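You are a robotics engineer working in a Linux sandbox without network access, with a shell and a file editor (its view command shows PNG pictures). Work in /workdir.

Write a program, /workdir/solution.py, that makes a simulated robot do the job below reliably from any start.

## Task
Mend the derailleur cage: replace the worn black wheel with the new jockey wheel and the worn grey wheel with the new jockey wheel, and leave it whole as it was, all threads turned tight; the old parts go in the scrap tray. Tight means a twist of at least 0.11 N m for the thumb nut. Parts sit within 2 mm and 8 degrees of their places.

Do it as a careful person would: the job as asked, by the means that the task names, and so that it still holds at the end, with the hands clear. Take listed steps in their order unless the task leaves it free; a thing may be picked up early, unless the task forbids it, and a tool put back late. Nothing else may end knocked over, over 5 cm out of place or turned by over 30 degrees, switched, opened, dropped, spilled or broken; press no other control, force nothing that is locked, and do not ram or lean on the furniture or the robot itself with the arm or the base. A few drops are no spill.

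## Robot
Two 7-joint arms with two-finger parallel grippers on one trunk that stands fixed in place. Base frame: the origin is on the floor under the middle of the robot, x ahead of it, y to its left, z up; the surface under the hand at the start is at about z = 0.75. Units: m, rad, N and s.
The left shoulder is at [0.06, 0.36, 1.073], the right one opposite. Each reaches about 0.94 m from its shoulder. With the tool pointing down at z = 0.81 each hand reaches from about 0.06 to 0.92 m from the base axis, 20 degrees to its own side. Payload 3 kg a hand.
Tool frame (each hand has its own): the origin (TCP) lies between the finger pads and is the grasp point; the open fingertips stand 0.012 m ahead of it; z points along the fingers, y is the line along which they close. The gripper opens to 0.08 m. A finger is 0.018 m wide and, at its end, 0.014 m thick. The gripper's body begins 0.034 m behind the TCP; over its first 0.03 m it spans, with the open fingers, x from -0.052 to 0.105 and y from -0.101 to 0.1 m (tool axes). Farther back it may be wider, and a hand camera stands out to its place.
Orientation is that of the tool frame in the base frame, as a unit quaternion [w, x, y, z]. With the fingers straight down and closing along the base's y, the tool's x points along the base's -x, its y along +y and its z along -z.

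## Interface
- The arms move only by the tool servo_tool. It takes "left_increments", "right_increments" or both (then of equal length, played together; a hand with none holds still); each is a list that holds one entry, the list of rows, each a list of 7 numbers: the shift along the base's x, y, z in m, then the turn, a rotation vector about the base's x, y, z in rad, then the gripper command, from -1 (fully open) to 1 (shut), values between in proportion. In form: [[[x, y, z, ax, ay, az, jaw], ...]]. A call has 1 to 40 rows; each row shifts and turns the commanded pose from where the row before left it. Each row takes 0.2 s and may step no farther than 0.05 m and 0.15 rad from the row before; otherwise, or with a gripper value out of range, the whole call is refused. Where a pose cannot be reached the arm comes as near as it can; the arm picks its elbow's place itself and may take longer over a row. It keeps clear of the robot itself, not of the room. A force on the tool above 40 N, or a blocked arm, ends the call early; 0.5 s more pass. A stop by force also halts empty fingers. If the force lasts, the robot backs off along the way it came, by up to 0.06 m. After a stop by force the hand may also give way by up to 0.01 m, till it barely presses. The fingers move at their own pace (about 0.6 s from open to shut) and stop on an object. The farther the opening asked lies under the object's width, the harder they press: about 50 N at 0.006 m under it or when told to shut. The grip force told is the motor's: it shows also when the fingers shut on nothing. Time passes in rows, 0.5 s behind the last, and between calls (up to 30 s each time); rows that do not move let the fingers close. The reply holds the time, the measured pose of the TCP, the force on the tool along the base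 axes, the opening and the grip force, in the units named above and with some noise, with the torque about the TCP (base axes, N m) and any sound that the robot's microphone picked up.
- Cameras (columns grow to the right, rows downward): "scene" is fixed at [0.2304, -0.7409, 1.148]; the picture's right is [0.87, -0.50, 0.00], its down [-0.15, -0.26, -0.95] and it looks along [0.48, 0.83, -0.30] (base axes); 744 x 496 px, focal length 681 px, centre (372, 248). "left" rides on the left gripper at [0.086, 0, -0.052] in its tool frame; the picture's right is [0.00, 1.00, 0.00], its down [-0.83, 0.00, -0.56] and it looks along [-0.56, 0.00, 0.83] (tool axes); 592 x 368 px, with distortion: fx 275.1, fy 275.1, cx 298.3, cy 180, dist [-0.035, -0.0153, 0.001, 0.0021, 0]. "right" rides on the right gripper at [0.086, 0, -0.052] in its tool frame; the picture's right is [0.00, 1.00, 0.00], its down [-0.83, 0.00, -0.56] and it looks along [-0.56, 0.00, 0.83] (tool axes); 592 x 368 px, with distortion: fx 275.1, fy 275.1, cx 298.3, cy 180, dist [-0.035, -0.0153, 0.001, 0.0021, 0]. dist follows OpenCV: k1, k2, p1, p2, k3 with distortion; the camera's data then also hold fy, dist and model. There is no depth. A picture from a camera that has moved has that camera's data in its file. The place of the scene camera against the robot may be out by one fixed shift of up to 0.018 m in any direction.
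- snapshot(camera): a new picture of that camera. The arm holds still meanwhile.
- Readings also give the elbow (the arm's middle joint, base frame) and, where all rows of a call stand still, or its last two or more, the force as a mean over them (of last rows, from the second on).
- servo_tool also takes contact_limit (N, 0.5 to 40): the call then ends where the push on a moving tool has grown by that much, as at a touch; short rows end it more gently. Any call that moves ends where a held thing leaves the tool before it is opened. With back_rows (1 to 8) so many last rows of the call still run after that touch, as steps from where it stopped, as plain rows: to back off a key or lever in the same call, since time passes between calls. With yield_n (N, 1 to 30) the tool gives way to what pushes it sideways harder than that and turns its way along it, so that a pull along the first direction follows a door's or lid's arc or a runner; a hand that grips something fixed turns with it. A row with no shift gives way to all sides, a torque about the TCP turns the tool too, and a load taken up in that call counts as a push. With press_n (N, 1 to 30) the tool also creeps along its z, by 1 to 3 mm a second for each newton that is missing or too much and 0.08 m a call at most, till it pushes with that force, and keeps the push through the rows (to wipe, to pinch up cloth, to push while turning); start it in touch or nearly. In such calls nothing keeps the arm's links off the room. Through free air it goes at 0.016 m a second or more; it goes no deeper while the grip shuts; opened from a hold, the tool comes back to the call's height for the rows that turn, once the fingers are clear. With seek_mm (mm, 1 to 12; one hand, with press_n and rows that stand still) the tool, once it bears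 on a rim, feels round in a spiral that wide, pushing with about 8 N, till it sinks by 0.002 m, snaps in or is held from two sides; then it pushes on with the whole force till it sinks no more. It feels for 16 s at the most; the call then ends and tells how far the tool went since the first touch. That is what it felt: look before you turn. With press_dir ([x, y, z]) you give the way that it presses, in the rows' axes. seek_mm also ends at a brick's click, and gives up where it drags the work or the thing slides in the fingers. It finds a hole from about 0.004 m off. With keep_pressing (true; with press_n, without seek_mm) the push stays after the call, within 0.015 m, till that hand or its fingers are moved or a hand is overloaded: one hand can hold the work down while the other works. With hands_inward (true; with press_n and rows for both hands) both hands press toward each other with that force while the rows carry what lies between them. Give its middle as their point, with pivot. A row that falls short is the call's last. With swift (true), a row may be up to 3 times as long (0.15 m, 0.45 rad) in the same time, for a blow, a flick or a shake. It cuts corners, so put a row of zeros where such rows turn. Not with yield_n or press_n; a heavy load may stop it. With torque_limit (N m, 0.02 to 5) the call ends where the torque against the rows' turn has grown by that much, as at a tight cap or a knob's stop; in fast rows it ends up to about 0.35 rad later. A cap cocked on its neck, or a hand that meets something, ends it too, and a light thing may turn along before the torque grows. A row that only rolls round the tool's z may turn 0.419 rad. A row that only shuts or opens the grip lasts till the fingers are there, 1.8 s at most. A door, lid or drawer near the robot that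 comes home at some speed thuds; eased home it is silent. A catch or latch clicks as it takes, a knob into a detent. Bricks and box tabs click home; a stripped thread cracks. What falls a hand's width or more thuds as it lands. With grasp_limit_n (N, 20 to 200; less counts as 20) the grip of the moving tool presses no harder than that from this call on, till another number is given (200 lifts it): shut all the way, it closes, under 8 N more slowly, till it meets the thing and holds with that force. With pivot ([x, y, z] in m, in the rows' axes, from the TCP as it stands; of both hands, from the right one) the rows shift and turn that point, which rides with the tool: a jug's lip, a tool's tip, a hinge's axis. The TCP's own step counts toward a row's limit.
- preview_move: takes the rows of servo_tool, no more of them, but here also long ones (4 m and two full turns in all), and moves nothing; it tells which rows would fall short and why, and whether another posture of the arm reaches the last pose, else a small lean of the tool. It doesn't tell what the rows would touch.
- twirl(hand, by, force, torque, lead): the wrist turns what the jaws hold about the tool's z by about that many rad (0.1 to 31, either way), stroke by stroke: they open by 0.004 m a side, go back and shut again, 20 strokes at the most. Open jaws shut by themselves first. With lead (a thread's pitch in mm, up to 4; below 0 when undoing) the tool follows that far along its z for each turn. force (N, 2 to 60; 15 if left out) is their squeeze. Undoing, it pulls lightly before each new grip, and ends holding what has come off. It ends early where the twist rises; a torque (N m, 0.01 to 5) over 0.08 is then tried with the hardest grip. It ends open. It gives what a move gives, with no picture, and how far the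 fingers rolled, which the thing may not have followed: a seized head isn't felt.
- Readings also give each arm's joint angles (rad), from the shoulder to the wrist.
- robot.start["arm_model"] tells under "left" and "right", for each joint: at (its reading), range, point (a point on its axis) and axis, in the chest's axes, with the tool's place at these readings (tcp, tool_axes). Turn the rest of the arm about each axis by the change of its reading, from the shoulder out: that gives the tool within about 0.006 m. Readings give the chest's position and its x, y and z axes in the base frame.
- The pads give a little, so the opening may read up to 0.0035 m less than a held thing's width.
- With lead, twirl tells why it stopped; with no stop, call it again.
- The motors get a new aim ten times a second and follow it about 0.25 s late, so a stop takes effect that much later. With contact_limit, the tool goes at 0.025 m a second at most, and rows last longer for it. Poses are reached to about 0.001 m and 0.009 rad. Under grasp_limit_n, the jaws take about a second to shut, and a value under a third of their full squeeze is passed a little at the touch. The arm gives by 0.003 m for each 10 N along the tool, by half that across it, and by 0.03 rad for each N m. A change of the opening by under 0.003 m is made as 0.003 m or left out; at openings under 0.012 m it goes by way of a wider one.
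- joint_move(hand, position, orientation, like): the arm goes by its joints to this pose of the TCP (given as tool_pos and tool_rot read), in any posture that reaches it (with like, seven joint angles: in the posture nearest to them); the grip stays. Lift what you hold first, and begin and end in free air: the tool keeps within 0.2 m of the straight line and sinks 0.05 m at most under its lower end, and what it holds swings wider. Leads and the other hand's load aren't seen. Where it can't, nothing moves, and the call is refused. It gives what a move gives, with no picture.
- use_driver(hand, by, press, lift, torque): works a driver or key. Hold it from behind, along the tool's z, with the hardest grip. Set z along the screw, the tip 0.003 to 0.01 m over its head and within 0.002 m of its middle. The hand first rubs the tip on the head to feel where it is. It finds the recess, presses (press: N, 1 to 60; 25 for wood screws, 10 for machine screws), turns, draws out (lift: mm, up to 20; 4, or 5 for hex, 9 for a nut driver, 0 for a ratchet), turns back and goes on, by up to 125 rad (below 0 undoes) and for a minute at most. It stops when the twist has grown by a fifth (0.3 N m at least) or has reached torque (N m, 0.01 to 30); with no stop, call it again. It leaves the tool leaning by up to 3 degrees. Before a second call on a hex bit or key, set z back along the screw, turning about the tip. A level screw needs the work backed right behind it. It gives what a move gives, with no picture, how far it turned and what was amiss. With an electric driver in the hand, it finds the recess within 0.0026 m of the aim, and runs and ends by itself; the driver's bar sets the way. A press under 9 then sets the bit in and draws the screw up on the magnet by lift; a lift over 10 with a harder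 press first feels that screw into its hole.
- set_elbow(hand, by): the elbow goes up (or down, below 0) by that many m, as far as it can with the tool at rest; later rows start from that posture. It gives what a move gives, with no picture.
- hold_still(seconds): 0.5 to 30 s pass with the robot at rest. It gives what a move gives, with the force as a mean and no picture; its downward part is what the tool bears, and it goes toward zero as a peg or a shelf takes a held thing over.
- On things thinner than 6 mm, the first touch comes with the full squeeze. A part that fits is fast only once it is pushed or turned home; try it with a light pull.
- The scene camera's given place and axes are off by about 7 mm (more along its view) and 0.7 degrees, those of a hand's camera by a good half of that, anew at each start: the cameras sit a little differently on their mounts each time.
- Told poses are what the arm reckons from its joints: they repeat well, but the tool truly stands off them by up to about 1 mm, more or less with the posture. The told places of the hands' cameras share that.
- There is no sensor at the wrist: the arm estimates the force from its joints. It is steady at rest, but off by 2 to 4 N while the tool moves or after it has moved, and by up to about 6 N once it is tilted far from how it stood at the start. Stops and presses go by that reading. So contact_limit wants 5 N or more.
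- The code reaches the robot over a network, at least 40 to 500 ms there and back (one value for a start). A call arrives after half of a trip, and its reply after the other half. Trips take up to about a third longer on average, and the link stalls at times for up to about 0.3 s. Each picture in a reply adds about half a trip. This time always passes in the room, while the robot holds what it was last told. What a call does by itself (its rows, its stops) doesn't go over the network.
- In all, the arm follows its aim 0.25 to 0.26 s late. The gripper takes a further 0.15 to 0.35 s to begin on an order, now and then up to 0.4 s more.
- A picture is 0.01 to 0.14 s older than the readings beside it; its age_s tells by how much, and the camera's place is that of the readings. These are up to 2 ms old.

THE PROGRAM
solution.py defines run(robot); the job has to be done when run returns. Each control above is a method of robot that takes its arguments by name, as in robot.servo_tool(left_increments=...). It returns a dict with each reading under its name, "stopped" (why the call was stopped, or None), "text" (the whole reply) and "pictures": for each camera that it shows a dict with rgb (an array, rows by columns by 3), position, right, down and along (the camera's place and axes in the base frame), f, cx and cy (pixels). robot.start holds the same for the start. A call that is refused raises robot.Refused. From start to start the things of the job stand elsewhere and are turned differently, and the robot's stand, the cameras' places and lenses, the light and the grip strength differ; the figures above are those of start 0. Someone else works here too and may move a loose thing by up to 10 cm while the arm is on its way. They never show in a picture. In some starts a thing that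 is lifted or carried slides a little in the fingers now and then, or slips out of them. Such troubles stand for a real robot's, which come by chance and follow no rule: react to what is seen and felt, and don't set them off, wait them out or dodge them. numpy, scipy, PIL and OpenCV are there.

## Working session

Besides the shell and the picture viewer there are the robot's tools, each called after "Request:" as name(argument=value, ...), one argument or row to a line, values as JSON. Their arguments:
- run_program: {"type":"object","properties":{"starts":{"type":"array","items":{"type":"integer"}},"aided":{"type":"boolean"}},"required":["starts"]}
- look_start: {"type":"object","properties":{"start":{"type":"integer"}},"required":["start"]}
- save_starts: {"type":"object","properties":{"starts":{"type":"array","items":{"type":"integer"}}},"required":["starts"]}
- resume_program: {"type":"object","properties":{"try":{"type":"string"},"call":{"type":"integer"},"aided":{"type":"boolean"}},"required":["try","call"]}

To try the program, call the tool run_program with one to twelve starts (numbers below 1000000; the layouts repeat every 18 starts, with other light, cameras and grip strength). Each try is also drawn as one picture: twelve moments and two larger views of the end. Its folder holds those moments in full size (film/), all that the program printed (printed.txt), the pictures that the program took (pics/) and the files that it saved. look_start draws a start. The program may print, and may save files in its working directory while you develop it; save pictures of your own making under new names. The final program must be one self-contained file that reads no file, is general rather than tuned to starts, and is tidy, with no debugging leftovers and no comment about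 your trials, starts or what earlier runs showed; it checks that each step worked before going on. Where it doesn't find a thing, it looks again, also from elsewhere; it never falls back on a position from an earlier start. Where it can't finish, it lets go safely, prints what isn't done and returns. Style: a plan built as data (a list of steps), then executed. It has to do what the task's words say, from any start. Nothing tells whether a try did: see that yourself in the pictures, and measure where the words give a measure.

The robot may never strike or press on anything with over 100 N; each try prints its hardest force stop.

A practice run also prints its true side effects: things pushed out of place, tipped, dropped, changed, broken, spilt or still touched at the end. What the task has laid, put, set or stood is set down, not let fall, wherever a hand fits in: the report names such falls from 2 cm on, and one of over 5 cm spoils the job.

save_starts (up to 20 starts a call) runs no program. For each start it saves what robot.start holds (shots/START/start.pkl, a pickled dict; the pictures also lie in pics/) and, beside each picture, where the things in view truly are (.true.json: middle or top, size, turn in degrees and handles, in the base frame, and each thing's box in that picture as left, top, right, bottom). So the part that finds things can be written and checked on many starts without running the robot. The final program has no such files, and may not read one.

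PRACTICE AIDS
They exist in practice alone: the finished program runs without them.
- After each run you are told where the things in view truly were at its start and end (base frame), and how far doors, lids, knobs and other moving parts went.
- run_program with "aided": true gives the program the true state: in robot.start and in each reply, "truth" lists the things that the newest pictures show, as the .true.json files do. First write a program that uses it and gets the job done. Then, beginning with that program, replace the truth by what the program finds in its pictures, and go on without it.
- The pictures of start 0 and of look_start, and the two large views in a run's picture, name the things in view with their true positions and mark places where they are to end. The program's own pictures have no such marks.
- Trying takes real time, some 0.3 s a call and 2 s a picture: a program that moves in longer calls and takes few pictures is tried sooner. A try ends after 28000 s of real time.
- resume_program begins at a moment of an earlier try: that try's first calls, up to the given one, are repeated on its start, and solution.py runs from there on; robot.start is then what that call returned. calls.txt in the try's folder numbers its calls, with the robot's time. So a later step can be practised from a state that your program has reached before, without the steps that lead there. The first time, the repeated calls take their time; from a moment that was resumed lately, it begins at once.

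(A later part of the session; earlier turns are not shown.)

```bash
cd /workdir; grep -E "HOME|TRY|got|seek|^on|twirl|tight|loosen|TRUTH|hold_still" runs/006_start0/log.txt | cut -c1-330
```

```text
   TRUTH thumb nut [0.661, 0.195, 0.828] -163.0 0 [0.823, 0.833]
   TRUTH thumb nut [0.677, 0.123, 0.823] -77.0 0 [0.818, 0.828]
   TRUTH rear derailleur [0.669, 0.16, 0.789] -77.0 0 [0.75, 0.827]
HOME [0.661  0.1954 0.837 ]
TRY thumb nut (0, 0, 0) actual off [ 0.3  0.3 -7.5]
down rt 248 t 85.0 p [0.6609, 0.1953, 0.8369] err [-0.1 -0.1  2.9] rerr [ 0.002 -0.001 -0.002] F [0.8, -0.6, 2.3] T [-0.1, -0.02, 0.11] w 0.0159 49.5 j7 0.723 stopped in row 4 (left hand): the force on the tool changed by as much as was asked; the commanded pose now lies on the row's line, as far along as the tool got ["stopped 
   got [ 0.1 -0.   0.1]
   TRUTH thumb nut [0.661, 0.196, 0.828] -175.0 0 [0.823, 0.833]
   TRUTH thumb nut [0.677, 0.123, 0.823] -77.0 0 [0.818, 0.828]
   TRUTH rear derailleur [0.669, 0.16, 0.789] -77.0 0 [0.75, 0.827]
TRY thumb nut (0.8, 0, 0) actual off [ 1.   0.9 -1.5]
down rt 268 t 89.2 p [0.66, 0.1968, 0.8372] err [-0.2  1.9  3.2] rerr [-0.007  0.004  0.007] F [-3.8, 2.5, -4.3] T [-0.04, 0.14, 0.0] w 0.0159 50.0 j7 0.717 stopped in row 4 (left hand): the force on the tool changed by as much as was asked; the commanded pose now lies on the row's line, as far along as the tool got ["stopped in
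   got [ 0.1  1.7 -0.2]
   TRUTH thumb nut [0.66, 0.197, 0.828] -175.0 0 [0.823, 0.833]
   TRUTH thumb nut [0.677, 0.125, 0.823] -77.0 0 [0.818, 0.828]
   TRUTH rear derailleur [0.668, 0.161, 0.789] -77.0 0 [0.75, 0.827]
TRY thumb nut (0, 1.3, 0) actual off [ 0.6 -0.  -2.4]
down rt 288 t 93.4 p [0.6592, 0.1976, 0.8378] err [-0.2 -0.4  3.8] rerr [ 0.004  0.001 -0.002] F [-2.9, 1.5, -4.6] T [-0.18, 0.19, -0.02] w 0.0159 50.1 j7 0.717 stopped in row 4 (left hand): the force on the tool changed by as much as was asked; the commanded pose now lies on the row's line, as far along as the tool got ["stoppe
   got [ 0.3  1.1 -0.8]
   TRUTH thumb nut [0.659, 0.198, 0.828] -175.0 0 [0.823, 0.833]
   TRUTH thumb nut [0.676, 0.126, 0.823] -77.0 0 [0.818, 0.828]
   TRUTH rear derailleur [0.668, 0.162, 0.789] -77.0 0 [0.75, 0.827]
TRY thumb nut (-1.8, 0, 0) actual off [-1.  -0.4 -2.6]
down rt 308 t 97.6 p [0.6613, 0.1991, 0.8381] err [0.5 0.7 4.1] rerr [ 0.003 -0.005 -0.003] F [-3.2, 1.0, -5.0] T [0.09, 0.1, 0.12] w 0.0159 50.5 j7 0.716 stopped in row 4 (left hand): the force on the tool changed by as much as was asked; the commanded pose now lies on the row's line, as far along as the tool got ["stopped in r
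   got [-2.6  0.4 -1.1]
   TRUTH thumb nut [0.661, 0.2, 0.828] -175.0 0 [0.823, 0.833]
   TRUTH thumb nut [0.677, 0.127, 0.823] -78.0 0 [0.818, 0.828]
   TRUTH rear derailleur [0.669, 0.163, 0.789] -78.0 0 [0.75, 0.827]
TRY thumb nut (0, -2.5, 0) actual off [ 0.4 -2.3 -4.5]
down rt 330 t 102.0 p [0.6627, 0.1986, 0.8385] err [0.3 1.7 4.5] rerr [-0.002 -0.    -0.004] F [-3.7, 0.2, -4.4] T [0.23, 0.21, 0.04] w 0.0157 49.6 j7 0.709 stopped in row 4 (left hand): the force on the tool changed by as much as was asked; the commanded pose now lies on the row's line, as far along as the tool got ["stopped in
   got [-1.  -1.1 -1.5]
seek rt 353 t 106.8 p [0.6627, 0.1986, 0.8386] err [0.  0.  0.1] rerr [ 0.001 -0.006  0.   ] F [-2.9, -0.2, -3.0] T [0.22, 0.2, 0.01] w 0.0157 49.2 j7 0.71 stopped in row 3 (left hand): it sank and bears again, or is held from two sides; the commanded pose is now the measured one ['the left tool went since the first touch: [-0.0
   seek got [-1.  -1.1 -1.6]
   TRUTH thumb nut [0.663, 0.199, 0.828] -175.0 0 [0.823, 0.833]
   TRUTH thumb nut [0.678, 0.126, 0.823] -78.0 0 [0.818, 0.828]
   TRUTH rear derailleur [0.67, 0.163, 0.789] -78.0 0 [0.75, 0.827]
   TRUTH thumb nut [0.663, 0.199, 0.828] -175.0 0 [0.823, 0.833]
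   TRUTH thumb nut [0.678, 0.126, 0.823] -78.0 0 [0.818, 0.828]
on rt 372 t 112.8 p [0.663, 0.1989, 0.8381] err [0.3 0.3 0.6] rerr [-0.    -0.003 -1.782] F [-0.3, -1.6, 1.9] T [0.1, 0.11, 0.09] w 0.0162 17.4 j7 1.419 stopped in row 1 (left hand): the torque grew by the amount asked; the commanded pose is now the measured one ['stopped in row 1 (left hand): the torque grew by the amount asked
   TRUTH thumb nut [0.663, 0.199, 0.828] -175.0 0 [0.823, 0.833]
   TRUTH thumb nut [0.678, 0.126, 0.823] -78.0 0 [0.818, 0.828]
   TRUTH rear derailleur [0.67, 0.163, 0.789] -78.0 0 [0.75, 0.827]
on rt 386 t 117.7 p [0.6629, 0.1995, 0.838] err [-0.1  0.6  0.5] rerr [-0.002  0.002 -1.814] F [0.2, 0.8, -0.1] T [-0.05, 0.06, 0.06] w 0.0162 17.5 j7 1.466 stopped in row 4 (left hand): the torque grew by the amount asked; the commanded pose is now the measured one ['stopped in row 4 (left hand): the torque grew by the amount a
   TRUTH thumb nut [0.663, 0.199, 0.828] -172.0 0 [0.823, 0.833]
   TRUTH thumb nut [0.678, 0.126, 0.823] -78.0 0 [0.818, 0.828]
   TRUTH rear derailleur [0.67, 0.163, 0.789] -78.0 0 [0.75, 0.827]
on rt 411 t 124.6 p [0.6617, 0.1985, 0.8376] err [-1.2 -1.   0.2] rerr [ 0.004  0.005 -0.007] F [-2.0, -1.8, 0.7] T [-0.19, -0.09, -0.06] w 0.0162 17.8 j7 -2.538 None []
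   TRUTH thumb nut [0.663, 0.199, 0.827] -68.0 0 [0.822, 0.832]
   TRUTH thumb nut [0.678, 0.126, 0.823] -78.0 0 [0.818, 0.828]
   TRUTH rear derailleur [0.67, 0.163, 0.789] -78.0 0 [0.75, 0.827]
on rt 426 t 130.9 p [0.6631, 0.1993, 0.8374] err [ 0.2 -0.2  0.6] rerr [ 0.001 -0.004 -1.784] F [1.4, 0.6, 0.4] T [-0.22, 0.11, 0.08] w 0.0162 17.1 j7 1.072 stopped in row 2 (left hand): the torque grew by the amount asked; the commanded pose is now the measured one ['stopped in row 2 (left hand): the torque grew by the amount a
   TRUTH thumb nut [0.663, 0.199, 0.827] -61.0 0 [0.822, 0.832]
   TRUTH thumb nut [0.678, 0.126, 0.823] -78.0 0 [0.818, 0.828]
   TRUTH rear derailleur [0.67, 0.163, 0.789] -78.0 0 [0.75, 0.827]
on rt 440 t 136.1 p [0.6634, 0.1994, 0.8373] err [0.3 0.1 0.5] rerr [ 0.     0.    -2.244] F [-0.4, 0.0, 0.3] T [0.08, 0.04, -0.02] w 0.0173 19.0 j7 1.04 stopped in row 5 (left hand): the torque grew by the amount asked; the commanded pose is now the measured one ['stopped in row 5 (left hand): the torque grew by the amount aske
   TRUTH thumb nut [0.663, 0.199, 0.827] -88.0 0 [0.822, 0.832]
   TRUTH thumb nut [0.678, 0.126, 0.823] -78.0 0 [0.818, 0.828]
   TRUTH rear derailleur [0.67, 0.163, 0.789] -78.0 0 [0.75, 0.827]
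on rt 456 t 141.5 p [0.6635, 0.1987, 0.8372] err [ 0.1 -0.7  0.5] rerr [-0.006 -0.    -2.958] F [0.3, 0.6, 1.3] T [-0.02, 0.08, 0.1] w 0.0162 17.1 j7 0.398 stopped in row 6 (left hand): the torque grew by the amount asked; the commanded pose is now the measured one ['stopped in row 6 (left hand): the torque grew by the amount as
   TRUTH thumb nut [0.663, 0.199, 0.827] -150.0 0 [0.822, 0.832]
   TRUTH thumb nut [0.678, 0.126, 0.823] -78.0 0 [0.818, 0.828]
   TRUTH rear derailleur [0.67, 0.163, 0.789] -78.0 0 [0.75, 0.827]
on rt 479 t 149.1 p [0.6636, 0.1983, 0.8369] err [ 0.1 -0.4  0.3] rerr [0.002 0.003 0.   ] F [-0.5, -0.3, 0.7] T [-0.12, 0.0, 0.01] w 0.0162 19.1 j7 -2.632 None []
   TRUTH thumb nut [0.663, 0.199, 0.826] -30.0 0 [0.821, 0.831]
   TRUTH thumb nut [0.678, 0.126, 0.823] -78.0 0 [0.818, 0.828]
   TRUTH rear derailleur [0.67, 0.163, 0.789] -78.0 0 [0.75, 0.827]
on rt 497 t 156.0 p [0.6633, 0.1988, 0.8362] err [-0.2  0.1  0.2] rerr [ 0.003  0.002 -2.497] F [-0.3, -2.5, 0.3] T [-0.04, -0.01, 0.01] w 0.0162 19.1 j7 0.415 stopped in row 6 (left hand): the torque grew by the amount asked; the commanded pose is now the measured one ['stopped in row 6 (left hand): the torque grew by the amoun
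   TRUTH thumb nut [0.663, 0.199, 0.826] -59.0 0 [0.821, 0.831]
   TRUTH thumb nut [0.678, 0.126, 0.823] -78.0 0 [0.818, 0.828]
   TRUTH rear derailleur [0.67, 0.163, 0.789] -78.0 0 [0.75, 0.827]
twirl{'hand': 'left', 'by': 3, 'lead': 0.8, 'torque': 0.13, 'force': 20} rt 538 t 168.5 p [0.6628, 0.1979, 0.836] err [-0.5 -0.9 -0.2] rerr [ 0.006 -0.003 -3.003] F [0.3, -0.2, 1.1] T [0.02, -0.04, 0.03] w 0.0284 0.1 j7 -1.288 None ['fingers rolled: 3.002', 'strokes: 2']
   TRUTH thumb nut [0.663, 0.199, 0.826] 146.0 0 [0.821, 0.831]
   TRUTH thumb nut [0.678, 0.126, 0.823] -78.0 0 [0.818, 0.828]
   TRUTH rear derailleur [0.67, 0.163, 0.789] -78.0 0 [0.75, 0.827]
twirl{'hand': 'left', 'by': 3, 'lead': 0.8, 'torque': 0.2, 'force': 20} rt 589 t 185.4 p [0.6632, 0.1983, 0.8359] err [ 0.4  0.4 -0.1] rerr [ 0.005 -0.005 -0.915] F [1.5, -0.1, -0.2] T [-0.11, 0.2, 0.11] w 0.027 0.1 j7 -2.105 None ['fingers rolled: 3.002', 'strokes: 3']
   TRUTH thumb nut [0.663, 0.199, 0.826] -26.0 0 [0.821, 0.831]
   TRUTH thumb nut [0.678, 0.126, 0.823] -78.0 0 [0.818, 0.828]
   TRUTH rear derailleur [0.67, 0.163, 0.789] -78.0 0 [0.75, 0.827]
twirl{'hand': 'left', 'by': 3, 'lead': 0.8, 'torque': 0.3, 'force': 20} rt 635 t 202.1 p [0.6624, 0.1985, 0.8359] err [-0.8  0.2  0. ] rerr [ 0.001  0.002 -0.906] F [1.0, -0.5, 0.1] T [0.07, 0.19, 0.11] w 0.0281 0.0 j7 -2.922 None ['fingers rolled: 3.002', 'strokes: 2']
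   TRUTH thumb nut [0.663, 0.199, 0.825] 163.0 0 [0.82, 0.83]
   TRUTH thumb nut [0.678, 0.126, 0.823] -78.0 0 [0.818, 0.828]
   TRUTH rear derailleur [0.67, 0.163, 0.789] -78.0 0 [0.75, 0.827]
hold_still{'seconds': 0.6} rt 644 t 207.3 p [0.6627, 0.1986, 0.8358] err [ 0.3  0.1 -0.1] rerr [-0.002  0.002 -0.001] F [1.3, -1.6, 0.8] T [0.0, 0.17, 0.0] w 0.0281 0.1 j7 0.138 None []
hold_still{'seconds': 0.6} rt 654 t 210.4 p [0.6627, 0.1984, 0.8363] err [ 0.3 -0.1  0.4] rerr [ 0.    -0.    -0.001] F [1.0, -1.7, 2.0] T [-0.01, 0.14, 0.03] w 0.0165 49.8 j7 0.14 None []
loosen rt 660 t 211.7 p [0.6626, 0.1984, 0.8363] err [ 0.2 -0.1  0.4] rerr [ 0.    -0.002 -0.   ] F [0.8, -1.3, 3.5] T [0.02, 0.25, -0.02] w 0.0165 49.6 j7 0.152 None []
loosen rt 666 t 213.0 p [0.6626, 0.1984, 0.8363] err [ 0.2 -0.1  0.4] rerr [ 0.    -0.002 -0.001] F [1.0, -0.7, 3.5] T [0.01, 0.21, 0.08] w 0.0162 49.5 j7 0.168 None []
loosen rt 673 t 214.3 p [0.6626, 0.1984, 0.8363] err [ 0.2 -0.1  0.4] rerr [-0.002 -0.002 -0.   ] F [1.0, -0.6, 3.4] T [0.0, 0.08, 0.17] w 0.0162 49.6 j7 0.18 None []
loosen rt 679 t 215.6 p [0.6626, 0.1985, 0.8363] err [0.2 0.  0.4] rerr [-0.004 -0.002  0.001] F [0.9, -0.7, 3.2] T [0.02, 0.3, 0.11] w 0.0162 50.0 j7 0.192 None []
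loosen rt 685 t 217.0 p [0.6626, 0.1985, 0.8363] err [0.2 0.  0.4] rerr [-0.004  0.    -0.004] F [0.6, -0.5, 3.2] T [-0.06, 0.19, 0.0] w 0.0162 50.1 j7 0.202 None []
loosen rt 691 t 218.3 p [0.6627, 0.1984, 0.8363] err [ 0.3 -0.1  0.4] rerr [-0.002 -0.002 -0.001] F [0.7, -0.9, 3.0] T [-0.09, 0.09, -0.01] w 0.0162 49.9 j7 0.22 None []
loosen rt 698 t 219.6 p [0.6628, 0.1984, 0.8364] err [ 0.4 -0.1  0.5] rerr [-0.002 -0.002  0.002] F [0.9, -1.3, 2.5] T [-0.09, 0.2, 0.17] w 0.0157 49.7 j7 0.234 None []
loosen rt 704 t 220.9 p [0.6629, 0.1984, 0.8364] err [ 0.5 -0.1  0.5] rerr [-0.004  0.    -0.003] F [0.7, -1.3, 2.9] T [-0.09, 0.17, 0.15] w 0.0157 50.4 j7 0.241 None []
loosen rt 710 t 222.2 p [0.6629, 0.1985, 0.8364] err [0.5 0.  0.5] rerr [-0.006  0.002  0.   ] F [0.1, -1.0, 3.0] T [-0.17, 0.11, 0.02] w 0.0157 49.4 j7 0.255 None []
loosen rt 717 t 223.5 p [0.6629, 0.1985, 0.8364] err [0.5 0.  0.5] rerr [-0.006  0.     0.001] F [0.0, -1.1, 3.1] T [0.05, -0.08, 0.05] w 0.0157 50.5 j7 0.271 None []
loosen rt 723 t 224.8 p [0.6629, 0.1984, 0.8364] err [ 0.5 -0.1  0.5] rerr [-0.002 -0.002  0.   ] F [0.5, -0.6, 3.2] T [0.03, -0.03, 0.05] w 0.0157 49.8 j7 0.286 None []
loosen rt 730 t 226.3 p [0.6629, 0.1984, 0.8364] err [ 0.5 -0.1  0.5] rerr [-0.002 -0.002  0.001] F [0.0, 0.2, 3.4] T [-0.06, 0.09, 0.01] w 0.0157 50.1 j7 0.3 None []
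loosen rt 735 t 227.6 p [0.6629, 0.1984, 0.8364] err [ 0.5 -0.1  0.5] rerr [ 0.001 -0.002  0.002] F [0.5, -0.1, 3.4] T [0.05, 0.18, 0.0] w 0.0157 49.8 j7 0.316 None []
loosen rt 741 t 228.9 p [0.6629, 0.1984, 0.8364] err [ 0.5 -0.1  0.5] rerr [ 0.001 -0.002 -0.003] F [0.6, -0.1, 3.3] T [-0.02, 0.19, 0.13] w 0.0157 50.3 j7 0.325 None []
   TRUTH thumb nut [0.663, 0.199, 0.825] 160.0 0 [0.82, 0.83]
   TRUTH thumb nut [0.678, 0.126, 0.823] -78.0 0 [0.818, 0.828]
   TRUTH rear derailleur [0.67, 0.163, 0.789] -78.0 0 [0.75, 0.827]
```

```bash
cd /workdir; sed -n 22,62p runs/006_start0/log.txt | cut -c1-260
```

```text
   TRUTH thumb nut [0.677, 0.123, 0.823] -77.0 0 [0.818, 0.828]
   TRUTH rear derailleur [0.669, 0.16, 0.789] -77.0 0 [0.75, 0.827]
regrip rt 236 t 80.8 p [0.661, 0.1954, 0.837] err [0.  0.4 1. ] rerr [ 0.004  0.001 -0.002] F [0.9, -0.7, 0.9] T [0.12, 0.2, 0.08] w 0.0165 49.7 j7 0.723 None []
HOME [0.661  0.1954 0.837 ]
up rt 240 t 82.1 p [0.6605, 0.1955, 0.8478] err [-0.5  0.5  0.8] rerr [ 0.004  0.001 -0.002] F [1.1, -0.8, -1.5] T [0.04, 0.09, 0.13] w 0.0165 50.0 j7 0.724 None []
over rt 242 t 83.3 p [0.6606, 0.1955, 0.8445] err [-0.4  0.1  0.5] rerr [ 0.004  0.001 -0.002] F [1.5, -0.4, 0.7] T [0.19, 0.14, 0.11] w 0.0165 50.3 j7 0.723 None []
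TRY thumb nut (0, 0, 0) actual off [ 0.3  0.3 -7.5]
down rt 248 t 85.0 p [0.6609, 0.1953, 0.8369] err [-0.1 -0.1  2.9] rerr [ 0.002 -0.001 -0.002] F [0.8, -0.6, 2.3] T [-0.1, -0.02, 0.11] w 0.0159 49.5 j7 0.723 stopped in row 4 (left hand): the force on the tool changed by as much as was asked; the commanded po
   got [ 0.1 -0.   0.1]
   TRUTH thumb nut [0.661, 0.196, 0.828] -175.0 0 [0.823, 0.833]
   TRUTH thumb nut [0.677, 0.123, 0.823] -77.0 0 [0.818, 0.828]
   TRUTH rear derailleur [0.669, 0.16, 0.789] -77.0 0 [0.75, 0.827]
up rt 256 t 86.6 p [0.6589, 0.1944, 0.8387] err [-2.  -0.9 -8.3] rerr [0.004 0.009 0.   ] F [1.6, -2.8, -17.3] T [0.06, 0.04, 0.06] w 0.0159 49.7 j7 0.728 None []
over rt 261 t 87.7 p [0.6596, 0.1957, 0.8385] err [-0.6  0.8 -5.5] rerr [-0.003  0.003  0.007] F [-1.6, 0.1, -15.7] T [-0.04, 0.09, 0.02] w 0.0159 50.0 j7 0.723 None []
TRY thumb nut (0.8, 0, 0) actual off [ 1.   0.9 -1.5]
down rt 268 t 89.2 p [0.66, 0.1968, 0.8372] err [-0.2  1.9  3.2] rerr [-0.007  0.004  0.007] F [-3.8, 2.5, -4.3] T [-0.04, 0.14, 0.0] w 0.0159 50.0 j7 0.717 stopped in row 4 (left hand): the force on the tool changed by as much as was asked; the commanded pose
   got [ 0.1  1.7 -0.2]
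   TRUTH thumb nut [0.66, 0.197, 0.828] -175.0 0 [0.823, 0.833]
   TRUTH thumb nut [0.677, 0.125, 0.823] -77.0 0 [0.818, 0.828]
   TRUTH rear derailleur [0.668, 0.161, 0.789] -77.0 0 [0.75, 0.827]
up rt 276 t 90.8 p [0.6595, 0.1949, 0.8408] err [-0.5 -1.9 -6.2] rerr [ 0.004  0.001 -0.   ] F [1.6, -1.6, -18.8] T [-0.05, 0.07, 0.03] w 0.0159 50.0 j7 0.724 None []
over rt 282 t 91.9 p [0.6595, 0.1965, 0.8394] err [ 0.1 -1.5 -4.6] rerr [ 0.003  0.003 -0.002] F [-0.1, -0.6, -14.9] T [-0.05, 0.1, 0.01] w 0.0159 49.8 j7 0.723 None []
TRY thumb nut (0, 1.3, 0) actual off [ 0.6 -0.  -2.4]
down rt 288 t 93.4 p [0.6592, 0.1976, 0.8378] err [-0.2 -0.4  3.8] rerr [ 0.004  0.001 -0.002] F [-2.9, 1.5, -4.6] T [-0.18, 0.19, -0.02] w 0.0159 50.1 j7 0.717 stopped in row 4 (left hand): the force on the tool changed by as much as was asked; the commanded 
   got [ 0.3  1.1 -0.8]
   TRUTH thumb nut [0.659, 0.198, 0.828] -175.0 0 [0.823, 0.833]
   TRUTH thumb nut [0.676, 0.126, 0.823] -77.0 0 [0.818, 0.828]
   TRUTH rear derailleur [0.668, 0.162, 0.789] -77.0 0 [0.75, 0.827]
up rt 296 t 95.0 p [0.6592, 0.1955, 0.841] err [ 0.  -2.1 -6. ] rerr [ 0.006  0.001 -0.002] F [1.7, -1.8, -17.8] T [0.02, 0.04, 0.0] w 0.0159 50.2 j7 0.728 None []
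over rt 301 t 96.1 p [0.6603, 0.1977, 0.8396] err [-0.5 -0.7 -4.4] rerr [ 0.004 -0.001 -0.003] F [-1.8, 0.4, -12.6] T [-0.02, 0.24, 0.03] w 0.0159 50.6 j7 0.721 None []
TRY thumb nut (-1.8, 0, 0) actual off [-1.  -0.4 -2.6]
down rt 308 t 97.6 p [0.6613, 0.1991, 0.8381] err [0.5 0.7 4.1] rerr [ 0.003 -0.005 -0.003] F [-3.2, 1.0, -5.0] T [0.09, 0.1, 0.12] w 0.0159 50.5 j7 0.716 stopped in row 4 (left hand): the force on the tool changed by as much as was asked; the commanded pose n
   got [-2.6  0.4 -1.1]
   TRUTH thumb nut [0.661, 0.2, 0.828] -175.0 0 [0.823, 0.833]
   TRUTH thumb nut [0.677, 0.127, 0.823] -78.0 0 [0.818, 0.828]
   TRUTH rear derailleur [0.669, 0.163, 0.789] -78.0 0 [0.75, 0.827]
up rt 316 t 99.3 p [0.6613, 0.1968, 0.8419] err [ 0.  -2.3 -5.1] rerr [0.001 0.002 0.   ] F [1.9, -1.3, -16.6] T [-0.01, 0.14, 0.05] w 0.0157 49.8 j7 0.723 None []
over rt 322 t 100.4 p [0.662, 0.1969, 0.8415] err [-0.4  0.  -2.5] rerr [ 0.001  0.002 -0.003] F [-3.0, 5.0, -9.7] T [-0.15, -0.12, 0.01] w 0.0157 50.1 j7 0.717 None []
TRY thumb nut (0, -2.5, 0) actual off [ 0.4 -2.3 -4.5]
down rt 330 t 102.0 p [0.6627, 0.1986, 0.8385] err [0.3 1.7 4.5] rerr [-0.002 -0.    -0.004] F [-3.7, 0.2, -4.4] T [0.23, 0.21, 0.04] w 0.0157 49.6 j7 0.709 stopped in row 4 (left hand): the force on the tool changed by as much as was asked; the commanded pose
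   got [-1.  -1.1 -1.5]
```

```bash
cd /workdir; sed -n 18,200p runs/006_start15/log.txt | grep -v "^roll\|^move" | cut -c1-250
```

```text
turn rt 212 t 68.6 p [0.6874, 0.2041, 0.8362] err [-0.6 -1.9  0.8] rerr [ 0.003 -0.     0.003] F [-3.2, -0.4, 1.5] T [-0.08, -0.02, 0.02] w 0.0158 44.2 j7 1.616 None []
back rt 219 t 72.2 p [0.6885, 0.2052, 0.8358] err [ 0.5 -0.8 -0.2] rerr [ 0.004 -0.    -0.008] F [-0.6, 0.9, -0.4] T [0.11, -0.01, -0.17] w 0.0269 0.1 j7 -2.693 None []
turn rt 236 t 75.8 p [0.6874, 0.2048, 0.8363] err [-0.6 -1.2  0.3] rerr [0.    0.003 0.004] F [-3.6, -0.3, 0.9] T [0.06, 0.01, -0.01] w 0.0161 43.9 j7 1.614 None []
   TRUTH thumb nut [0.688, 0.206, 0.828] 152.0 0 [0.823, 0.833]
   TRUTH thumb nut [0.634, 0.155, 0.823] -137.0 0 [0.818, 0.828]
   TRUTH rear derailleur [0.661, 0.18, 0.789] -137.0 0 [0.75, 0.827]
regrip rt 246 t 78.7 p [0.6886, 0.2053, 0.8355] err [ 0.6 -0.7 -0.5] rerr [ 0.004  0.001 -0.002] F [-1.8, 2.3, -0.6] T [0.06, 0.1, -0.06] w 0.0158 44.0 j7 0.717 None []
HOME [0.6886 0.2053 0.8355]
up rt 250 t 79.9 p [0.6881, 0.2049, 0.847] err [ 0.1 -1.1 -0. ] rerr [ 0.002 -0.001 -0.002] F [-2.1, -0.1, -0.5] T [0.04, -0.1, -0.12] w 0.0158 43.7 j7 0.719 None []
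over rt 252 t 80.9 p [0.6886, 0.2045, 0.8423] err [ 0.  -0.8 -0.2] rerr [ 0.002 -0.001 -0.002] F [-2.0, 0.2, 0.1] T [-0.06, -0.15, 0.01] w 0.0158 44.0 j7 0.719 None []
TRY thumb nut (0, 0, 0) actual off [ 0.4 -0.7 -6.8]
down rt 257 t 82.3 p [0.6886, 0.2047, 0.8394] err [ 0.  -0.6  6.9] rerr [ 0.002 -0.001 -0.002] F [-1.8, 0.2, -0.7] T [-0.01, -0.09, -0.01] w 0.0158 43.9 j7 0.717 stopped in row 4 (left hand): the force on the tool changed by as much as was asked; the
   got [ 0.3 -0.5 -3.9]
seek rt 332 t 99.9 p [0.6884, 0.2055, 0.8352] err [-0.2  0.8 -4.2] rerr [-0.004 -0.001 -0.017] F [6.3, -2.4, 3.5] T [-0.14, -0.16, 0.03] w 0.0158 43.7 j7 0.696 None ['the left tool went since the first touch: [-0.0004, 0.0001, -0.0003]']
   seek got [0.1 0.3 0.3]
   TRUTH thumb nut [0.688, 0.205, 0.828] 141.0 0 [0.823, 0.833]
   TRUTH thumb nut [0.634, 0.155, 0.823] -137.0 0 [0.818, 0.828]
   TRUTH rear derailleur [0.661, 0.18, 0.789] -137.0 0 [0.75, 0.827]
   TRUTH thumb nut [0.688, 0.205, 0.828] 141.0 0 [0.823, 0.833]
   TRUTH thumb nut [0.634, 0.155, 0.823] -137.0 0 [0.818, 0.828]
on rt 353 t 106.0 p [0.6871, 0.207, 0.8309] err [-1.3  1.5 -3.2] rerr [-0.003  0.004 -2.166] F [-2.3, 1.3, 0.2] T [-0.01, 0.01, -0.1] w 0.0163 17.2 j7 1.07 stopped in row 5 (left hand): the torque grew by the amount asked; the commanded pose is now t
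   TRUTH thumb nut [0.687, 0.206, 0.828] 120.0 0 [0.823, 0.833]
   TRUTH thumb nut [0.633, 0.155, 0.823] -137.0 0 [0.818, 0.828]
   TRUTH rear derailleur [0.66, 0.181, 0.789] -137.0 0 [0.75, 0.827]
on rt 384 t 114.5 p [0.6855, 0.2056, 0.8301] err [-1.6 -1.4 -0.2] rerr [ 0.004  0.003 -0.005] F [-8.0, -0.4, 0.4] T [-0.05, -0.06, -0.06] w 0.0175 16.7 j7 -2.566 None []
   TRUTH thumb nut [0.687, 0.206, 0.827] -139.0 0 [0.822, 0.832]
   TRUTH thumb nut [0.633, 0.155, 0.823] -137.0 0 [0.818, 0.828]
   TRUTH rear derailleur [0.66, 0.181, 0.789] -137.0 0 [0.75, 0.827]
on rt 403 t 121.2 p [0.6875, 0.2062, 0.83] err [ 0.4 -0.8  0.3] rerr [-0.008  0.002 -2.465] F [0.5, -1.4, -0.5] T [-0.03, -0.02, 0.1] w 0.0166 13.8 j7 0.461 stopped in row 5 (left hand): the torque grew by the amount asked; the commanded pose is now 
   TRUTH thumb nut [0.687, 0.206, 0.827] 170.0 0 [0.822, 0.832]
   TRUTH thumb nut [0.633, 0.155, 0.823] -137.0 0 [0.818, 0.828]
   TRUTH rear derailleur [0.66, 0.181, 0.789] -137.0 0 [0.75, 0.827]
on rt 414 t 125.2 p [0.6865, 0.2065, 0.8301] err [-1.   0.3  0.7] rerr [ 0.     0.006 -1.785] F [-0.9, 1.4, 0.5] T [-0.1, 0.07, 0.05] w 0.0173 16.6 j7 1.382 stopped in row 1 (left hand): the torque grew by the amount asked; the commanded pose is now 
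   TRUTH thumb nut [0.687, 0.206, 0.827] 171.0 0 [0.822, 0.832]
   TRUTH thumb nut [0.633, 0.155, 0.823] -137.0 0 [0.818, 0.828]
   TRUTH rear derailleur [0.66, 0.181, 0.789] -137.0 0 [0.75, 0.827]
on rt 432 t 130.8 p [0.6868, 0.2053, 0.8301] err [ 0.3 -1.2  0.6] rerr [-0.002  0.002  2.746] F [0.1, 0.4, -0.4] T [-0.02, 0.01, -0.05] w 0.0175 17.1 j7 -0.063 stopped in row 8 (left hand): the torque grew by the amount asked; the commanded pose is n
   TRUTH thumb nut [0.687, 0.206, 0.827] 71.0 0 [0.822, 0.832]
   TRUTH thumb nut [0.633, 0.155, 0.823] -137.0 0 [0.818, 0.828]
   TRUTH rear derailleur [0.66, 0.181, 0.789] -137.0 0 [0.75, 0.827]
on rt 463 t 137.7 p [0.6857, 0.2056, 0.8297] err [-1.1  0.3  0.2] rerr [ 0.006  0.    -0.013] F [-4.7, 2.9, 2.5] T [-0.01, 0.13, -0.08] w 0.0173 16.2 j7 -2.704 None []
   TRUTH thumb nut [0.687, 0.206, 0.826] 179.0 0 [0.821, 0.831]
   TRUTH thumb nut [0.633, 0.155, 0.823] -137.0 0 [0.818, 0.828]
   TRUTH rear derailleur [0.66, 0.181, 0.789] -137.0 0 [0.75, 0.827]
on rt 497 t 148.6 p [0.6868, 0.2056, 0.8295] err [0.  0.3 0.6] rerr [ 0.001 -0.003 -0.003] F [-1.0, 1.1, -0.7] T [0.06, -0.06, 0.09] w 0.0 0.0 j7 -2.965 stopped in row 14 (left hand): the torque grew by the amount asked; the commanded pose is now the
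   TRUTH thumb nut [0.721, 0.183, 0.826] 163.0 0 [0.821, 0.831]
   TRUTH thumb nut [0.656, 0.149, 0.823] -153.0 0 [0.818, 0.828]
   TRUTH rear derailleur [0.688, 0.166, 0.789] -152.0 0 [0.75, 0.827]
hold_still{'seconds': 0.6} rt 522 t 155.7 p [0.6876, 0.206, 0.8297] err [0.8 0.4 0.2] rerr [-0.001  0.     0.005] F [0.8, 2.6, 2.8] T [-0.08, -0.06, 0.12] w 0.0269 0.0 j7 0.565 None []
hold_still{'seconds': 0.6} rt 528 t 158.4 p [0.687, 0.2055, 0.829] err [ 0.2 -0.1 -0.5] rerr [-0.001  0.    -0.005] F [-0.5, 1.2, 0.5] T [-0.04, -0.05, 0.01] w 0.0 34.2 j7 0.559 None []
tight 0.1 rt 538 t 165.4 p [0.687, 0.2054, 0.8291] err [ 0.2 -0.2 -0.4] rerr [0.    0.002 0.003] F [-1.2, -0.7, -0.4] T [0.11, -0.06, 0.02] w 0.0 34.1 j7 0.033 None []
hold_still{'seconds': 0.6} rt 540 t 166.6 p [0.687, 0.2054, 0.8292] err [ 0.2 -0.2 -0.3] rerr [0.    0.002 0.003] F [-1.1, -0.6, -0.3] T [0.11, -0.06, 0.02] w 0.0 34.0 j7 0.035 None []
   TRUTH thumb nut [0.721, 0.183, 0.826] 163.0 0 [0.821, 0.831]
   TRUTH thumb nut [0.656, 0.149, 0.823] -153.0 0 [0.818, 0.828]
   TRUTH rear derailleur [0.688, 0.166, 0.789] -152.0 0 [0.75, 0.827]
hold_still{'seconds': 0.6} rt 545 t 169.2 p [0.687, 0.2054, 0.8292] err [ 0.2 -0.2 -0.3] rerr [0.    0.002 0.003] F [-1.3, -0.7, -0.2] T [0.12, -0.07, 0.02] w 0.0269 0.0 j7 0.035 None []
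hold_still{'seconds': 0.6} rt 548 t 171.7 p [0.687, 0.2054, 0.8292] err [ 0.2 -0.2 -0.3] rerr [0.    0.002 0.003] F [-1.3, -0.8, -0.3] T [0.12, -0.06, 0.02] w 0.0 34.0 j7 0.035 None []
tight 0.15 rt 557 t 178.3 p [0.6871, 0.2051, 0.8295] err [ 0.3 -0.5  0. ] rerr [ 0.002  0.    -0.003] F [-1.2, 1.1, 0.0] T [0.0, -0.02, 0.03] w 0.0 34.3 j7 -0.501 None []
hold_still{'seconds': 0.6} rt 559 t 179.5 p [0.6871, 0.2052, 0.8293] err [ 0.3 -0.4 -0.2] rerr [ 0.002  0.    -0.003] F [-1.4, 0.9, -0.2] T [0.02, -0.03, 0.03] w 0.0 34.0 j7 -0.501 None []
   TRUTH thumb nut [0.721, 0.183, 0.826] 163.0 0 [0.821, 0.831]
   TRUTH thumb nut [0.656, 0.149, 0.823] -153.0 0 [0.818, 0.828]
   TRUTH rear derailleur [0.688, 0.166, 0.789] -152.0 0 [0.75, 0.827]
hold_still{'seconds': 0.6} rt 563 t 182.0 p [0.6871, 0.2052, 0.8293] err [ 0.3 -0.4 -0.2] rerr [ 0.002  0.    -0.003] F [-1.4, 0.9, 0.0] T [0.02, -0.03, 0.03] w 0.0269 0.0 j7 -0.501 None []
hold_still{'seconds': 0.6} rt 566 t 184.6 p [0.6871, 0.2052, 0.8293] err [ 0.3 -0.4 -0.2] rerr [ 0.002  0.    -0.003] F [-1.3, 1.0, -0.1] T [0.01, -0.03, 0.02] w 0.0 33.9 j7 -0.501 None []
tight 0.2 rt 576 t 191.2 p [0.6872, 0.2055, 0.8294] err [ 0.4 -0.1 -0.1] rerr [ 0.001  0.002 -0.002] F [-0.1, 0.7, -0.5] T [0.0, -0.01, -0.08] w 0.0 33.9 j7 -1.035 None []
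hold_still{'seconds': 0.6} rt 578 t 192.3 p [0.6871, 0.2056, 0.8292] err [ 0.3  0.  -0.3] rerr [ 0.001  0.002 -0.002] F [-0.3, 0.7, -0.6] T [0.0, -0.03, -0.09] w 0.0 34.0 j7 -1.035 None []
   TRUTH thumb nut [0.721, 0.183, 0.826] 163.0 0 [0.821, 0.831]
   TRUTH thumb nut [0.656, 0.149, 0.823] -153.0 0 [0.818, 0.828]
   TRUTH rear derailleur [0.688, 0.166, 0.789] -152.0 0 [0.75, 0.827]
hold_still{'seconds': 0.6} rt 582 t 195.0 p [0.6872, 0.2056, 0.8292] err [ 0.4  0.  -0.3] rerr [ 0.001  0.002 -0.01 ] F [-0.1, 1.3, -0.2] T [0.0, 0.03, -0.04] w 0.0269 0.0 j7 -1.044 None []
hold_still{'seconds': 0.6} rt 585 t 197.6 p [0.6872, 0.2056, 0.8292] err [ 0.4  0.  -0.3] rerr [ 0.001  0.002 -0.01 ] F [-0.2, 1.2, -0.3] T [0.01, 0.01, -0.04] w 0.0 34.5 j7 -1.044 None []
tight 0.25 rt 594 t 204.1 p [0.6873, 0.2054, 0.8295] err [ 0.5 -0.2  0. ] rerr [ 0.002 -0.004 -0.004] F [-0.1, 1.3, -0.3] T [0.02, 0.08, -0.03] w 0.0 33.8 j7 -1.573 None []
hold_still{'seconds': 0.6} rt 596 t 205.3 p [0.6873, 0.2054, 0.8295] err [ 0.5 -0.2  0. ] rerr [ 0.002 -0.004 -0.004] F [0.0, 1.2, -0.3] T [0.03, 0.09, -0.04] w 0.0 33.6 j7 -1.573 None []
   TRUTH thumb nut [0.721, 0.183, 0.826] 163.0 0 [0.821, 0.831]
   TRUTH thumb nut [0.656, 0.149, 0.823] -153.0 0 [0.818, 0.828]
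   TRUTH rear derailleur [0.688, 0.166, 0.789] -152.0 0 [0.75, 0.827]
hold_still{'seconds': 0.6} rt 601 t 207.8 p [0.6873, 0.2054, 0.8295] err [ 0.5 -0.2  0. ] rerr [ 0.003 -0.002 -0.013] F [-0.2, 1.5, -0.2] T [-0.03, 0.08, -0.07] w 0.0269 0.0 j7 -1.58 None []
hold_still{'seconds': 0.6} rt 604 t 210.4 p [0.6873, 0.2054, 0.8295] err [ 0.5 -0.2  0. ] rerr [ 0.003 -0.002 -0.013] F [-0.3, 1.4, -0.2] T [-0.02, 0.07, -0.06] w 0.0 33.8 j7 -1.58 None []
tight 0.3 rt 613 t 217.4 p [0.6871, 0.2056, 0.8293] err [ 0.3  0.  -0.2] rerr [ 0.     0.002 -0.008] F [-1.4, 1.0, 0.1] T [0.01, -0.13, 0.06] w 0.0 33.4 j7 -2.119 None []
hold_still{'seconds': 0.6} rt 615 t 218.6 p [0.687, 0.2056, 0.8293] err [ 0.2  0.  -0.2] rerr [ 0.     0.002 -0.005] F [-1.2, 1.1, 0.0] T [0.01, -0.11, 0.07] w 0.0 33.9 j7 -2.117 None []
   TRUTH thumb nut [0.721, 0.183, 0.826] 163.0 0 [0.821, 0.831]
   TRUTH thumb nut [0.656, 0.149, 0.823] -153.0 0 [0.818, 0.828]
   TRUTH rear derailleur [0.688, 0.166, 0.789] -152.0 0 [0.75, 0.827]
hold_still{'seconds': 0.6} rt 625 t 221.1 p [0.687, 0.2056, 0.8295] err [0.2 0.  0. ] rerr [ 0.     0.002 -0.005] F [-1.5, 1.4, 0.8] T [-0.06, -0.12, 0.01] w 0.0269 0.1 j7 -2.119 None []
hold_still{'seconds': 0.6} rt 631 t 223.9 p [0.687, 0.2056, 0.8295] err [0.2 0.  0. ] rerr [ 0.     0.002 -0.005] F [-1.5, 1.0, 0.5] T [0.0, -0.17, 0.0] w 0.0 34.0 j7 -2.119 None []
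tight 0.4 rt 638 t 230.5 p [0.6871, 0.2054, 0.8292] err [ 0.3 -0.2 -0.3] rerr [-0.002  0.003 -0.012] F [-1.0, 0.1, 0.1] T [-0.04, 0.02, -0.09] w 0.0 33.8 j7 -2.67 None []
hold_still{'seconds': 0.6} rt 640 t 231.7 p [0.6872, 0.2057, 0.8297] err [0.4 0.1 0.2] rerr [-0.002  0.003 -0.012] F [-0.8, -0.1, 0.1] T [0.02, 0.04, -0.06] w 0.0 33.9 j7 -2.669 None []
   TRUTH thumb nut [0.721, 0.183, 0.826] 163.0 0 [0.821, 0.831]
   TRUTH thumb nut [0.656, 0.149, 0.823] -153.0 0 [0.818, 0.828]
   TRUTH rear derailleur [0.688, 0.166, 0.789] -152.0 0 [0.75, 0.827]
hold_still{'seconds': 0.6} rt 649 t 234.1 p [0.6871, 0.2057, 0.8297] err [0.3 0.1 0.2] rerr [-0.002  0.003 -0.012] F [-0.6, 0.0, -0.2] T [0.05, 0.04, -0.16] w 0.0269 0.0 j7 -2.669 None []
hold_still{'seconds': 0.6} rt 654 t 236.7 p [0.6872, 0.2057, 0.8296] err [0.4 0.1 0.1] rerr [-0.002  0.003 -0.012] F [-0.4, -0.1, -0.1] T [0.0, 0.07, -0.15] w 0.0 34.3 j7 -2.669 None []
tight 0.6 rt 664 t 243.3 p [0.6872, 0.2054, 0.8295] err [ 0.4 -0.2  0. ] rerr [ 0.001  0.003 -0.016] F [-1.7, 0.4, -0.7] T [0.03, -0.14, -0.12] w 0.0 34.2 j7 -3.217 None []
hold_still{'seconds': 0.6} rt 666 t 244.5 p [0.6871, 0.2053, 0.8294] err [ 0.3 -0.3 -0.1] rerr [ 0.001  0.003 -0.014] F [-1.6, 0.5, -0.6] T [0.03, -0.14, -0.12] w 0.0 33.8 j7 -3.215 None []
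   TRUTH thumb nut [0.721, 0.183, 0.826] 163.0 0 [0.821, 0.831]
   TRUTH thumb nut [0.656, 0.149, 0.823] -153.0 0 [0.818, 0.828]
   TRUTH rear derailleur [0.688, 0.166, 0.789] -152.0 0 [0.75, 0.827]
hold_still{'seconds': 0.6} rt 671 t 247.5 p [0.6871, 0.2053, 0.8295] err [ 0.3 -0.3  0. ] rerr [ 0.001  0.003 -0.014] F [-1.4, 0.4, -0.8] T [0.03, -0.12, -0.13] w 0.0269 0.1 j7 -3.215 None []
hold_still{'seconds': 0.6} rt 674 t 250.1 p [0.6871, 0.2053, 0.8295] err [ 0.3 -0.3  0. ] rerr [ 0.001  0.003 -0.014] F [-1.4, 0.6, -0.5] T [0.01, -0.12, -0.12] w 0.0 34.1 j7 -3.215 None []
loosen rt 676 t 251.3 p [0.6871, 0.2053, 0.8294] err [ 0.3 -0.3 -0.1] rerr [ 0.001  0.003 -0.014] F [-1.8, 0.5, -0.3] T [0.09, -0.14, -0.06] w 0.0 34.2 j7 -3.203 None []
loosen rt 677 t 252.5 p [0.6871, 0.2053, 0.8294] err [ 0.3 -0.3 -0.1] rerr [ 0.001  0.003 -0.012] F [-2.0, 0.4, -0.4] T [0.04, -0.25, -0.01] w 0.0 33.6 j7 -3.187 None []
loosen rt 679 t 253.7 p [0.6872, 0.2053, 0.8295] err [ 0.4 -0.3  0. ] rerr [-0.001  0.004 -0.019] F [-1.7, 0.3, -0.4] T [0.04, -0.15, 0.05] w 0.0 33.8 j7 -3.178 None []
loosen rt 681 t 254.9 p [0.6872, 0.2053, 0.8295] err [ 0.4 -0.3  0. ] rerr [ 0.001  0.003 -0.017] F [-1.5, -0.1, -0.2] T [0.11, -0.19, 0.07] w 0.0 33.8 j7 -3.163 None []
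loosen rt 682 t 256.1 p [0.6872, 0.2053, 0.8295] err [ 0.4 -0.3  0. ] rerr [ 0.001  0.003 -0.015] F [-1.2, 0.1, -0.6] T [0.09, -0.22, 0.04] w 0.0 34.5 j7 -3.147 None []
loosen rt 684 t 257.3 p [0.6872, 0.2054, 0.8294] err [ 0.4 -0.2 -0.1] rerr [ 0.001  0.003 -0.013] F [-1.5, 0.6, -1.0] T [-0.15, -0.09, 0.03] w 0.0 34.0 j7 -3.133 None []
loosen rt 686 t 258.4 p [0.6872, 0.2055, 0.8294] err [ 0.4 -0.1 -0.1] rerr [ 0.001  0.003 -0.015] F [-1.3, 0.7, -0.3] T [-0.12, -0.13, 0.01] w 0.0 34.0 j7 -3.119 None []
loosen rt 687 t 259.6 p [0.6872, 0.2056, 0.8293] err [ 0.4  0.  -0.2] rerr [ 0.001  0.003 -0.013] F [-1.2, 0.7, -0.3] T [-0.04, -0.06, -0.03] w 0.0 33.9 j7 -3.105 None []
loosen rt 688 t 260.8 p [0.6872, 0.2056, 0.8292] err [ 0.4  0.  -0.3] rerr [-0.001  0.004 -0.013] F [-1.1, 1.0, -0.2] T [-0.01, -0.01, -0.16] w 0.0 34.2 j7 -3.093 None []
loosen rt 690 t 262.0 p [0.6872, 0.2057, 0.8292] err [ 0.4  0.1 -0.3] rerr [-0.001  0.004 -0.014] F [-0.6, 1.3, 0.0] T [-0.2, -0.07, -0.21] w 0.0 33.8 j7 -3.079 None []
loosen rt 692 t 263.2 p [0.6872, 0.2058, 0.8291] err [ 0.4  0.2 -0.4] rerr [ 0.001  0.004 -0.012] F [-0.6, 1.2, -0.3] T [-0.14, -0.02, -0.12] w 0.0 33.6 j7 -3.065 None []
loosen rt 693 t 264.4 p [0.6873, 0.2059, 0.8291] err [ 0.5  0.3 -0.4] rerr [ 0.001  0.004 -0.013] F [-0.5, 0.6, -0.8] T [-0.02, 0.01, -0.12] w 0.0 34.6 j7 -3.051 None []
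loosen rt 695 t 265.6 p [0.6873, 0.2059, 0.829] err [ 0.5  0.3 -0.5] rerr [ 0.001  0.002 -0.013] F [-0.3, 0.9, -0.4] T [-0.13, -0.06, -0.12] w 0.0 33.6 j7 -3.039 None []
loosen rt 696 t 266.8 p [0.6873, 0.206, 0.8289] err [ 0.5  0.4 -0.6] rerr [-0.001  0.004 -0.012] F [-0.6, 1.3, -0.5] T [-0.02, 0.05, -0.08] w 0.0 34.7 j7 -3.025 None []
   TRUTH thumb nut [0.721, 0.183, 0.826] 163.0 0 [0.821, 0.831]
   TRUTH thumb nut [0.656, 0.149, 0.823] -153.0 0 [0.818, 0.828]
   TRUTH rear derailleur [0.688, 0.166, 0.789] -152.0 0 [0.75, 0.827]
```

```bash
cd /workdir; grep -n "t 13[0-9]\.\|t 14[0-9]\.\|t 15[0-5]\.\|t 10[0-9]\.\| t 99\| t 82" runs/006_start15/log.txt | cut -c1-520; cat runs/006_start15/calls.txt | sed -n 36,60p | cut -c1-200; ls runs/006_start15 runs/006_start15/film
```

```text
29:down rt 257 t 82.3 p [0.6886, 0.2047, 0.8394] err [ 0.  -0.6  6.9] rerr [ 0.002 -0.001 -0.002] F [-1.8, 0.2, -0.7] T [-0.01, -0.09, -0.01] w 0.0158 43.9 j7 0.717 stopped in row 4 (left hand): the force on the tool changed by as much as was asked; the commanded pose now lies on the row's line, as far along as the tool got ["stopped in row 4 (left hand): the force on the tool changed by as much as was asked; the commanded pose now lies on the row's line, as far along as the tool got"]
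31:seek rt 332 t 99.9 p [0.6884, 0.2055, 0.8352] err [-0.2  0.8 -4.2] rerr [-0.004 -0.001 -0.017] F [6.3, -2.4, 3.5] T [-0.14, -0.16, 0.03] w 0.0158 43.7 j7 0.696 None ['the left tool went since the first touch: [-0.0004, 0.0001, -0.0003]']
36:move rt 337 t 100.8 p [0.6884, 0.2055, 0.8352] err [0.  0.  0.5] rerr [ 0.002 -0.001  0.   ] F [6.3, -2.2, 3.4] T [-0.13, -0.16, 0.04] w 0.0158 44.2 j7 0.698 None []
37:move rt 341 t 102.4 p [0.6884, 0.2054, 0.8352] err [ 0.  -0.1  0.5] rerr [ 0.002 -0.001  0.   ] F [-1.9, 0.9, -0.9] T [-0.14, -0.18, 0.03] w 0.0269 0.0 j7 0.698 None []
40:roll rt 344 t 103.5 p [0.6841, 0.2074, 0.8303] err [-4.3  1.9 -4.4] rerr [-0.004  0.008  0.003] F [-2.3, 1.3, -0.1] T [-0.06, -0.26, 0.03] w 0.0269 0.1 j7 1.41 None []
41:on rt 353 t 106.0 p [0.6871, 0.207, 0.8309] err [-1.3  1.5 -3.2] rerr [-0.003  0.004 -2.166] F [-2.3, 1.3, 0.2] T [-0.01, 0.01, -0.1] w 0.0163 17.2 j7 1.07 stopped in row 5 (left hand): the torque grew by the amount asked; the commanded pose is now the measured one ['stopped in row 5 (left hand): the torque grew by the amount asked; the commanded pose is now the measured one']
45:move rt 358 t 107.3 p [0.6871, 0.207, 0.8309] err [0. 0. 0.] rerr [-0.002 -0.001 -0.001] F [-1.1, 0.2, 0.2] T [-0.02, 0.03, -0.11] w 0.0274 0.0 j7 1.068 None []
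46:roll rt 359 t 108.3 p [0.6869, 0.2068, 0.8309] err [-0.2 -0.2  0. ] rerr [-0.004 -0.001  0.004] F [-1.2, 0.4, -0.2] T [-0.08, 0.0, -0.05] w 0.0274 0.1 j7 1.456 None []
65:on rt 432 t 130.8 p [0.6868, 0.2053, 0.8301] err [ 0.3 -1.2  0.6] rerr [-0.002  0.002  2.746] F [0.1, 0.4, -0.4] T [-0.02, 0.01, -0.05] w 0.0175 17.1 j7 -0.063 stopped in row 8 (left hand): the torque grew by the amount asked; the commanded pose is now the measured one ['stopped in row 8 (left hand): the torque grew by the amount asked; the commanded pose is now the measured one']
69:move rt 437 t 132.0 p [0.6867, 0.2053, 0.8301] err [-0.1  0.   0. ] rerr [0. 0. 0.] F [-0.5, 0.7, -0.7] T [0.02, 0.04, -0.07] w 0.0276 0.0 j7 -0.063 None []
70:roll rt 441 t 133.3 p [0.6868, 0.2059, 0.8298] err [ 0.   0.6 -0.3] rerr [0.002 0.001 0.007] F [-0.9, -0.7, -1.4] T [0.06, -0.04, 0.07] w 0.0276 0.1 j7 1.33 None []
71:on rt 463 t 137.7 p [0.6857, 0.2056, 0.8297] err [-1.1  0.3  0.2] rerr [ 0.006  0.    -0.013] F [-4.7, 2.9, 2.5] T [-0.01, 0.13, -0.08] w 0.0173 16.2 j7 -2.704 None []
75:move rt 470 t 139.3 p [0.6857, 0.2055, 0.8297] err [-1.1  0.2  0.2] rerr [ 0.006  0.    -0.017] F [0.6, 1.0, -0.2] T [-0.01, 0.16, -0.04] w 0.0271 0.2 j7 -2.709 None []
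76:roll rt 487 t 142.6 p [0.6872, 0.2061, 0.83] err [0.4 0.8 0.5] rerr [-0.005  0.     0.001] F [-1.1, 4.1, 2.3] T [-0.34, 0.01, -0.04] w 0.0276 0.1 j7 1.061 None []
77:on rt 497 t 148.6 p [0.6868, 0.2056, 0.8295] err [0.  0.3 0.6] rerr [ 0.001 -0.003 -0.003] F [-1.0, 1.1, -0.7] T [0.06, -0.06, 0.09] w 0.0 0.0 j7 -2.965 stopped in row 14 (left hand): the torque grew by the amount asked; the commanded pose is now the measured one ['stopped in row 14 (left hand): the torque grew by the amount asked; the commanded pose is now the measured one']
81:move rt 500 t 149.9 p [0.6868, 0.2056, 0.8296] err [0.  0.  0.1] rerr [0. 0. 0.] F [-1.1, 1.0, -0.5] T [0.06, -0.06, 0.09] w 0.0269 0.0 j7 -2.965 None []
82:roll rt 509 t 152.7 p [0.6871, 0.2054, 0.83] err [ 0.3 -0.2  0.5] rerr [-0.003  0.001  0.006] F [-2.6, -2.4, 1.9] T [-0.03, -0.33, -0.11] w 0.0271 0.3 j7 1.028 None []
83:move rt 513 t 153.5 p [0.6874, 0.206, 0.8298] err [0.6 0.4 0.3] rerr [-0.003  0.001 -0.003] F [-1.1, -0.5, 0.7] T [0.1, -0.22, -0.02] w 0.0271 0.2 j7 1.023 None []
84:roll rt 517 t 154.5 p [0.6878, 0.2061, 0.8298] err [1.  0.5 0.3] rerr [-0.001  0.    -0.001] F [0.7, 2.3, 2.3] T [-0.08, -0.04, 0.11] w 0.0269 0.1 j7 0.56 None []
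85:hold_still{'seconds': 0.6} rt 522 t 155.7 p [0.6876, 0.206, 0.8297] err [0.8 0.4 0.2] rerr [-0.001  0.     0.005] F [0.8, 2.6, 2.8] T [-0.08, -0.06, 0.12] w 0.0269 0.0 j7 0.565 None []
36 108.3 s servo_tool
37 114.5 s servo_tool
38 114.6 s snapshot
39 116.2 s servo_tool
40 118.8 s servo_tool
41 121.2 s servo_tool
42 121.3 s snapshot
43 122.5 s servo_tool
44 123.7 s servo_tool
45 125.2 s servo_tool
46 125.3 s snapshot
47 126.4 s servo_tool
48 127.2 s servo_tool
49 130.8 s servo_tool
50 130.9 s snapshot
51 132.0 s servo_tool
52 133.3 s servo_tool
53 137.7 s servo_tool
54 137.8 s snapshot
55 139.3 s servo_tool
56 142.6 s servo_tool
57 148.6 s servo_tool
58 148.7 s snapshot
59 149.9 s servo_tool
60 152.7 s servo_tool
runs/006_start15:
calls.txt
film
film.png
log.pkl
log.txt
pics
printed.txt
solution.py

runs/006_start15/film:
00_0s.png
01_21s.png
02_37s.png
03_61s.png
04_76s.png
05_106s.png
06_121s.png
07_149s.png
08_167s.png
09_204s.png
10_230s.png
11_267s.png
```

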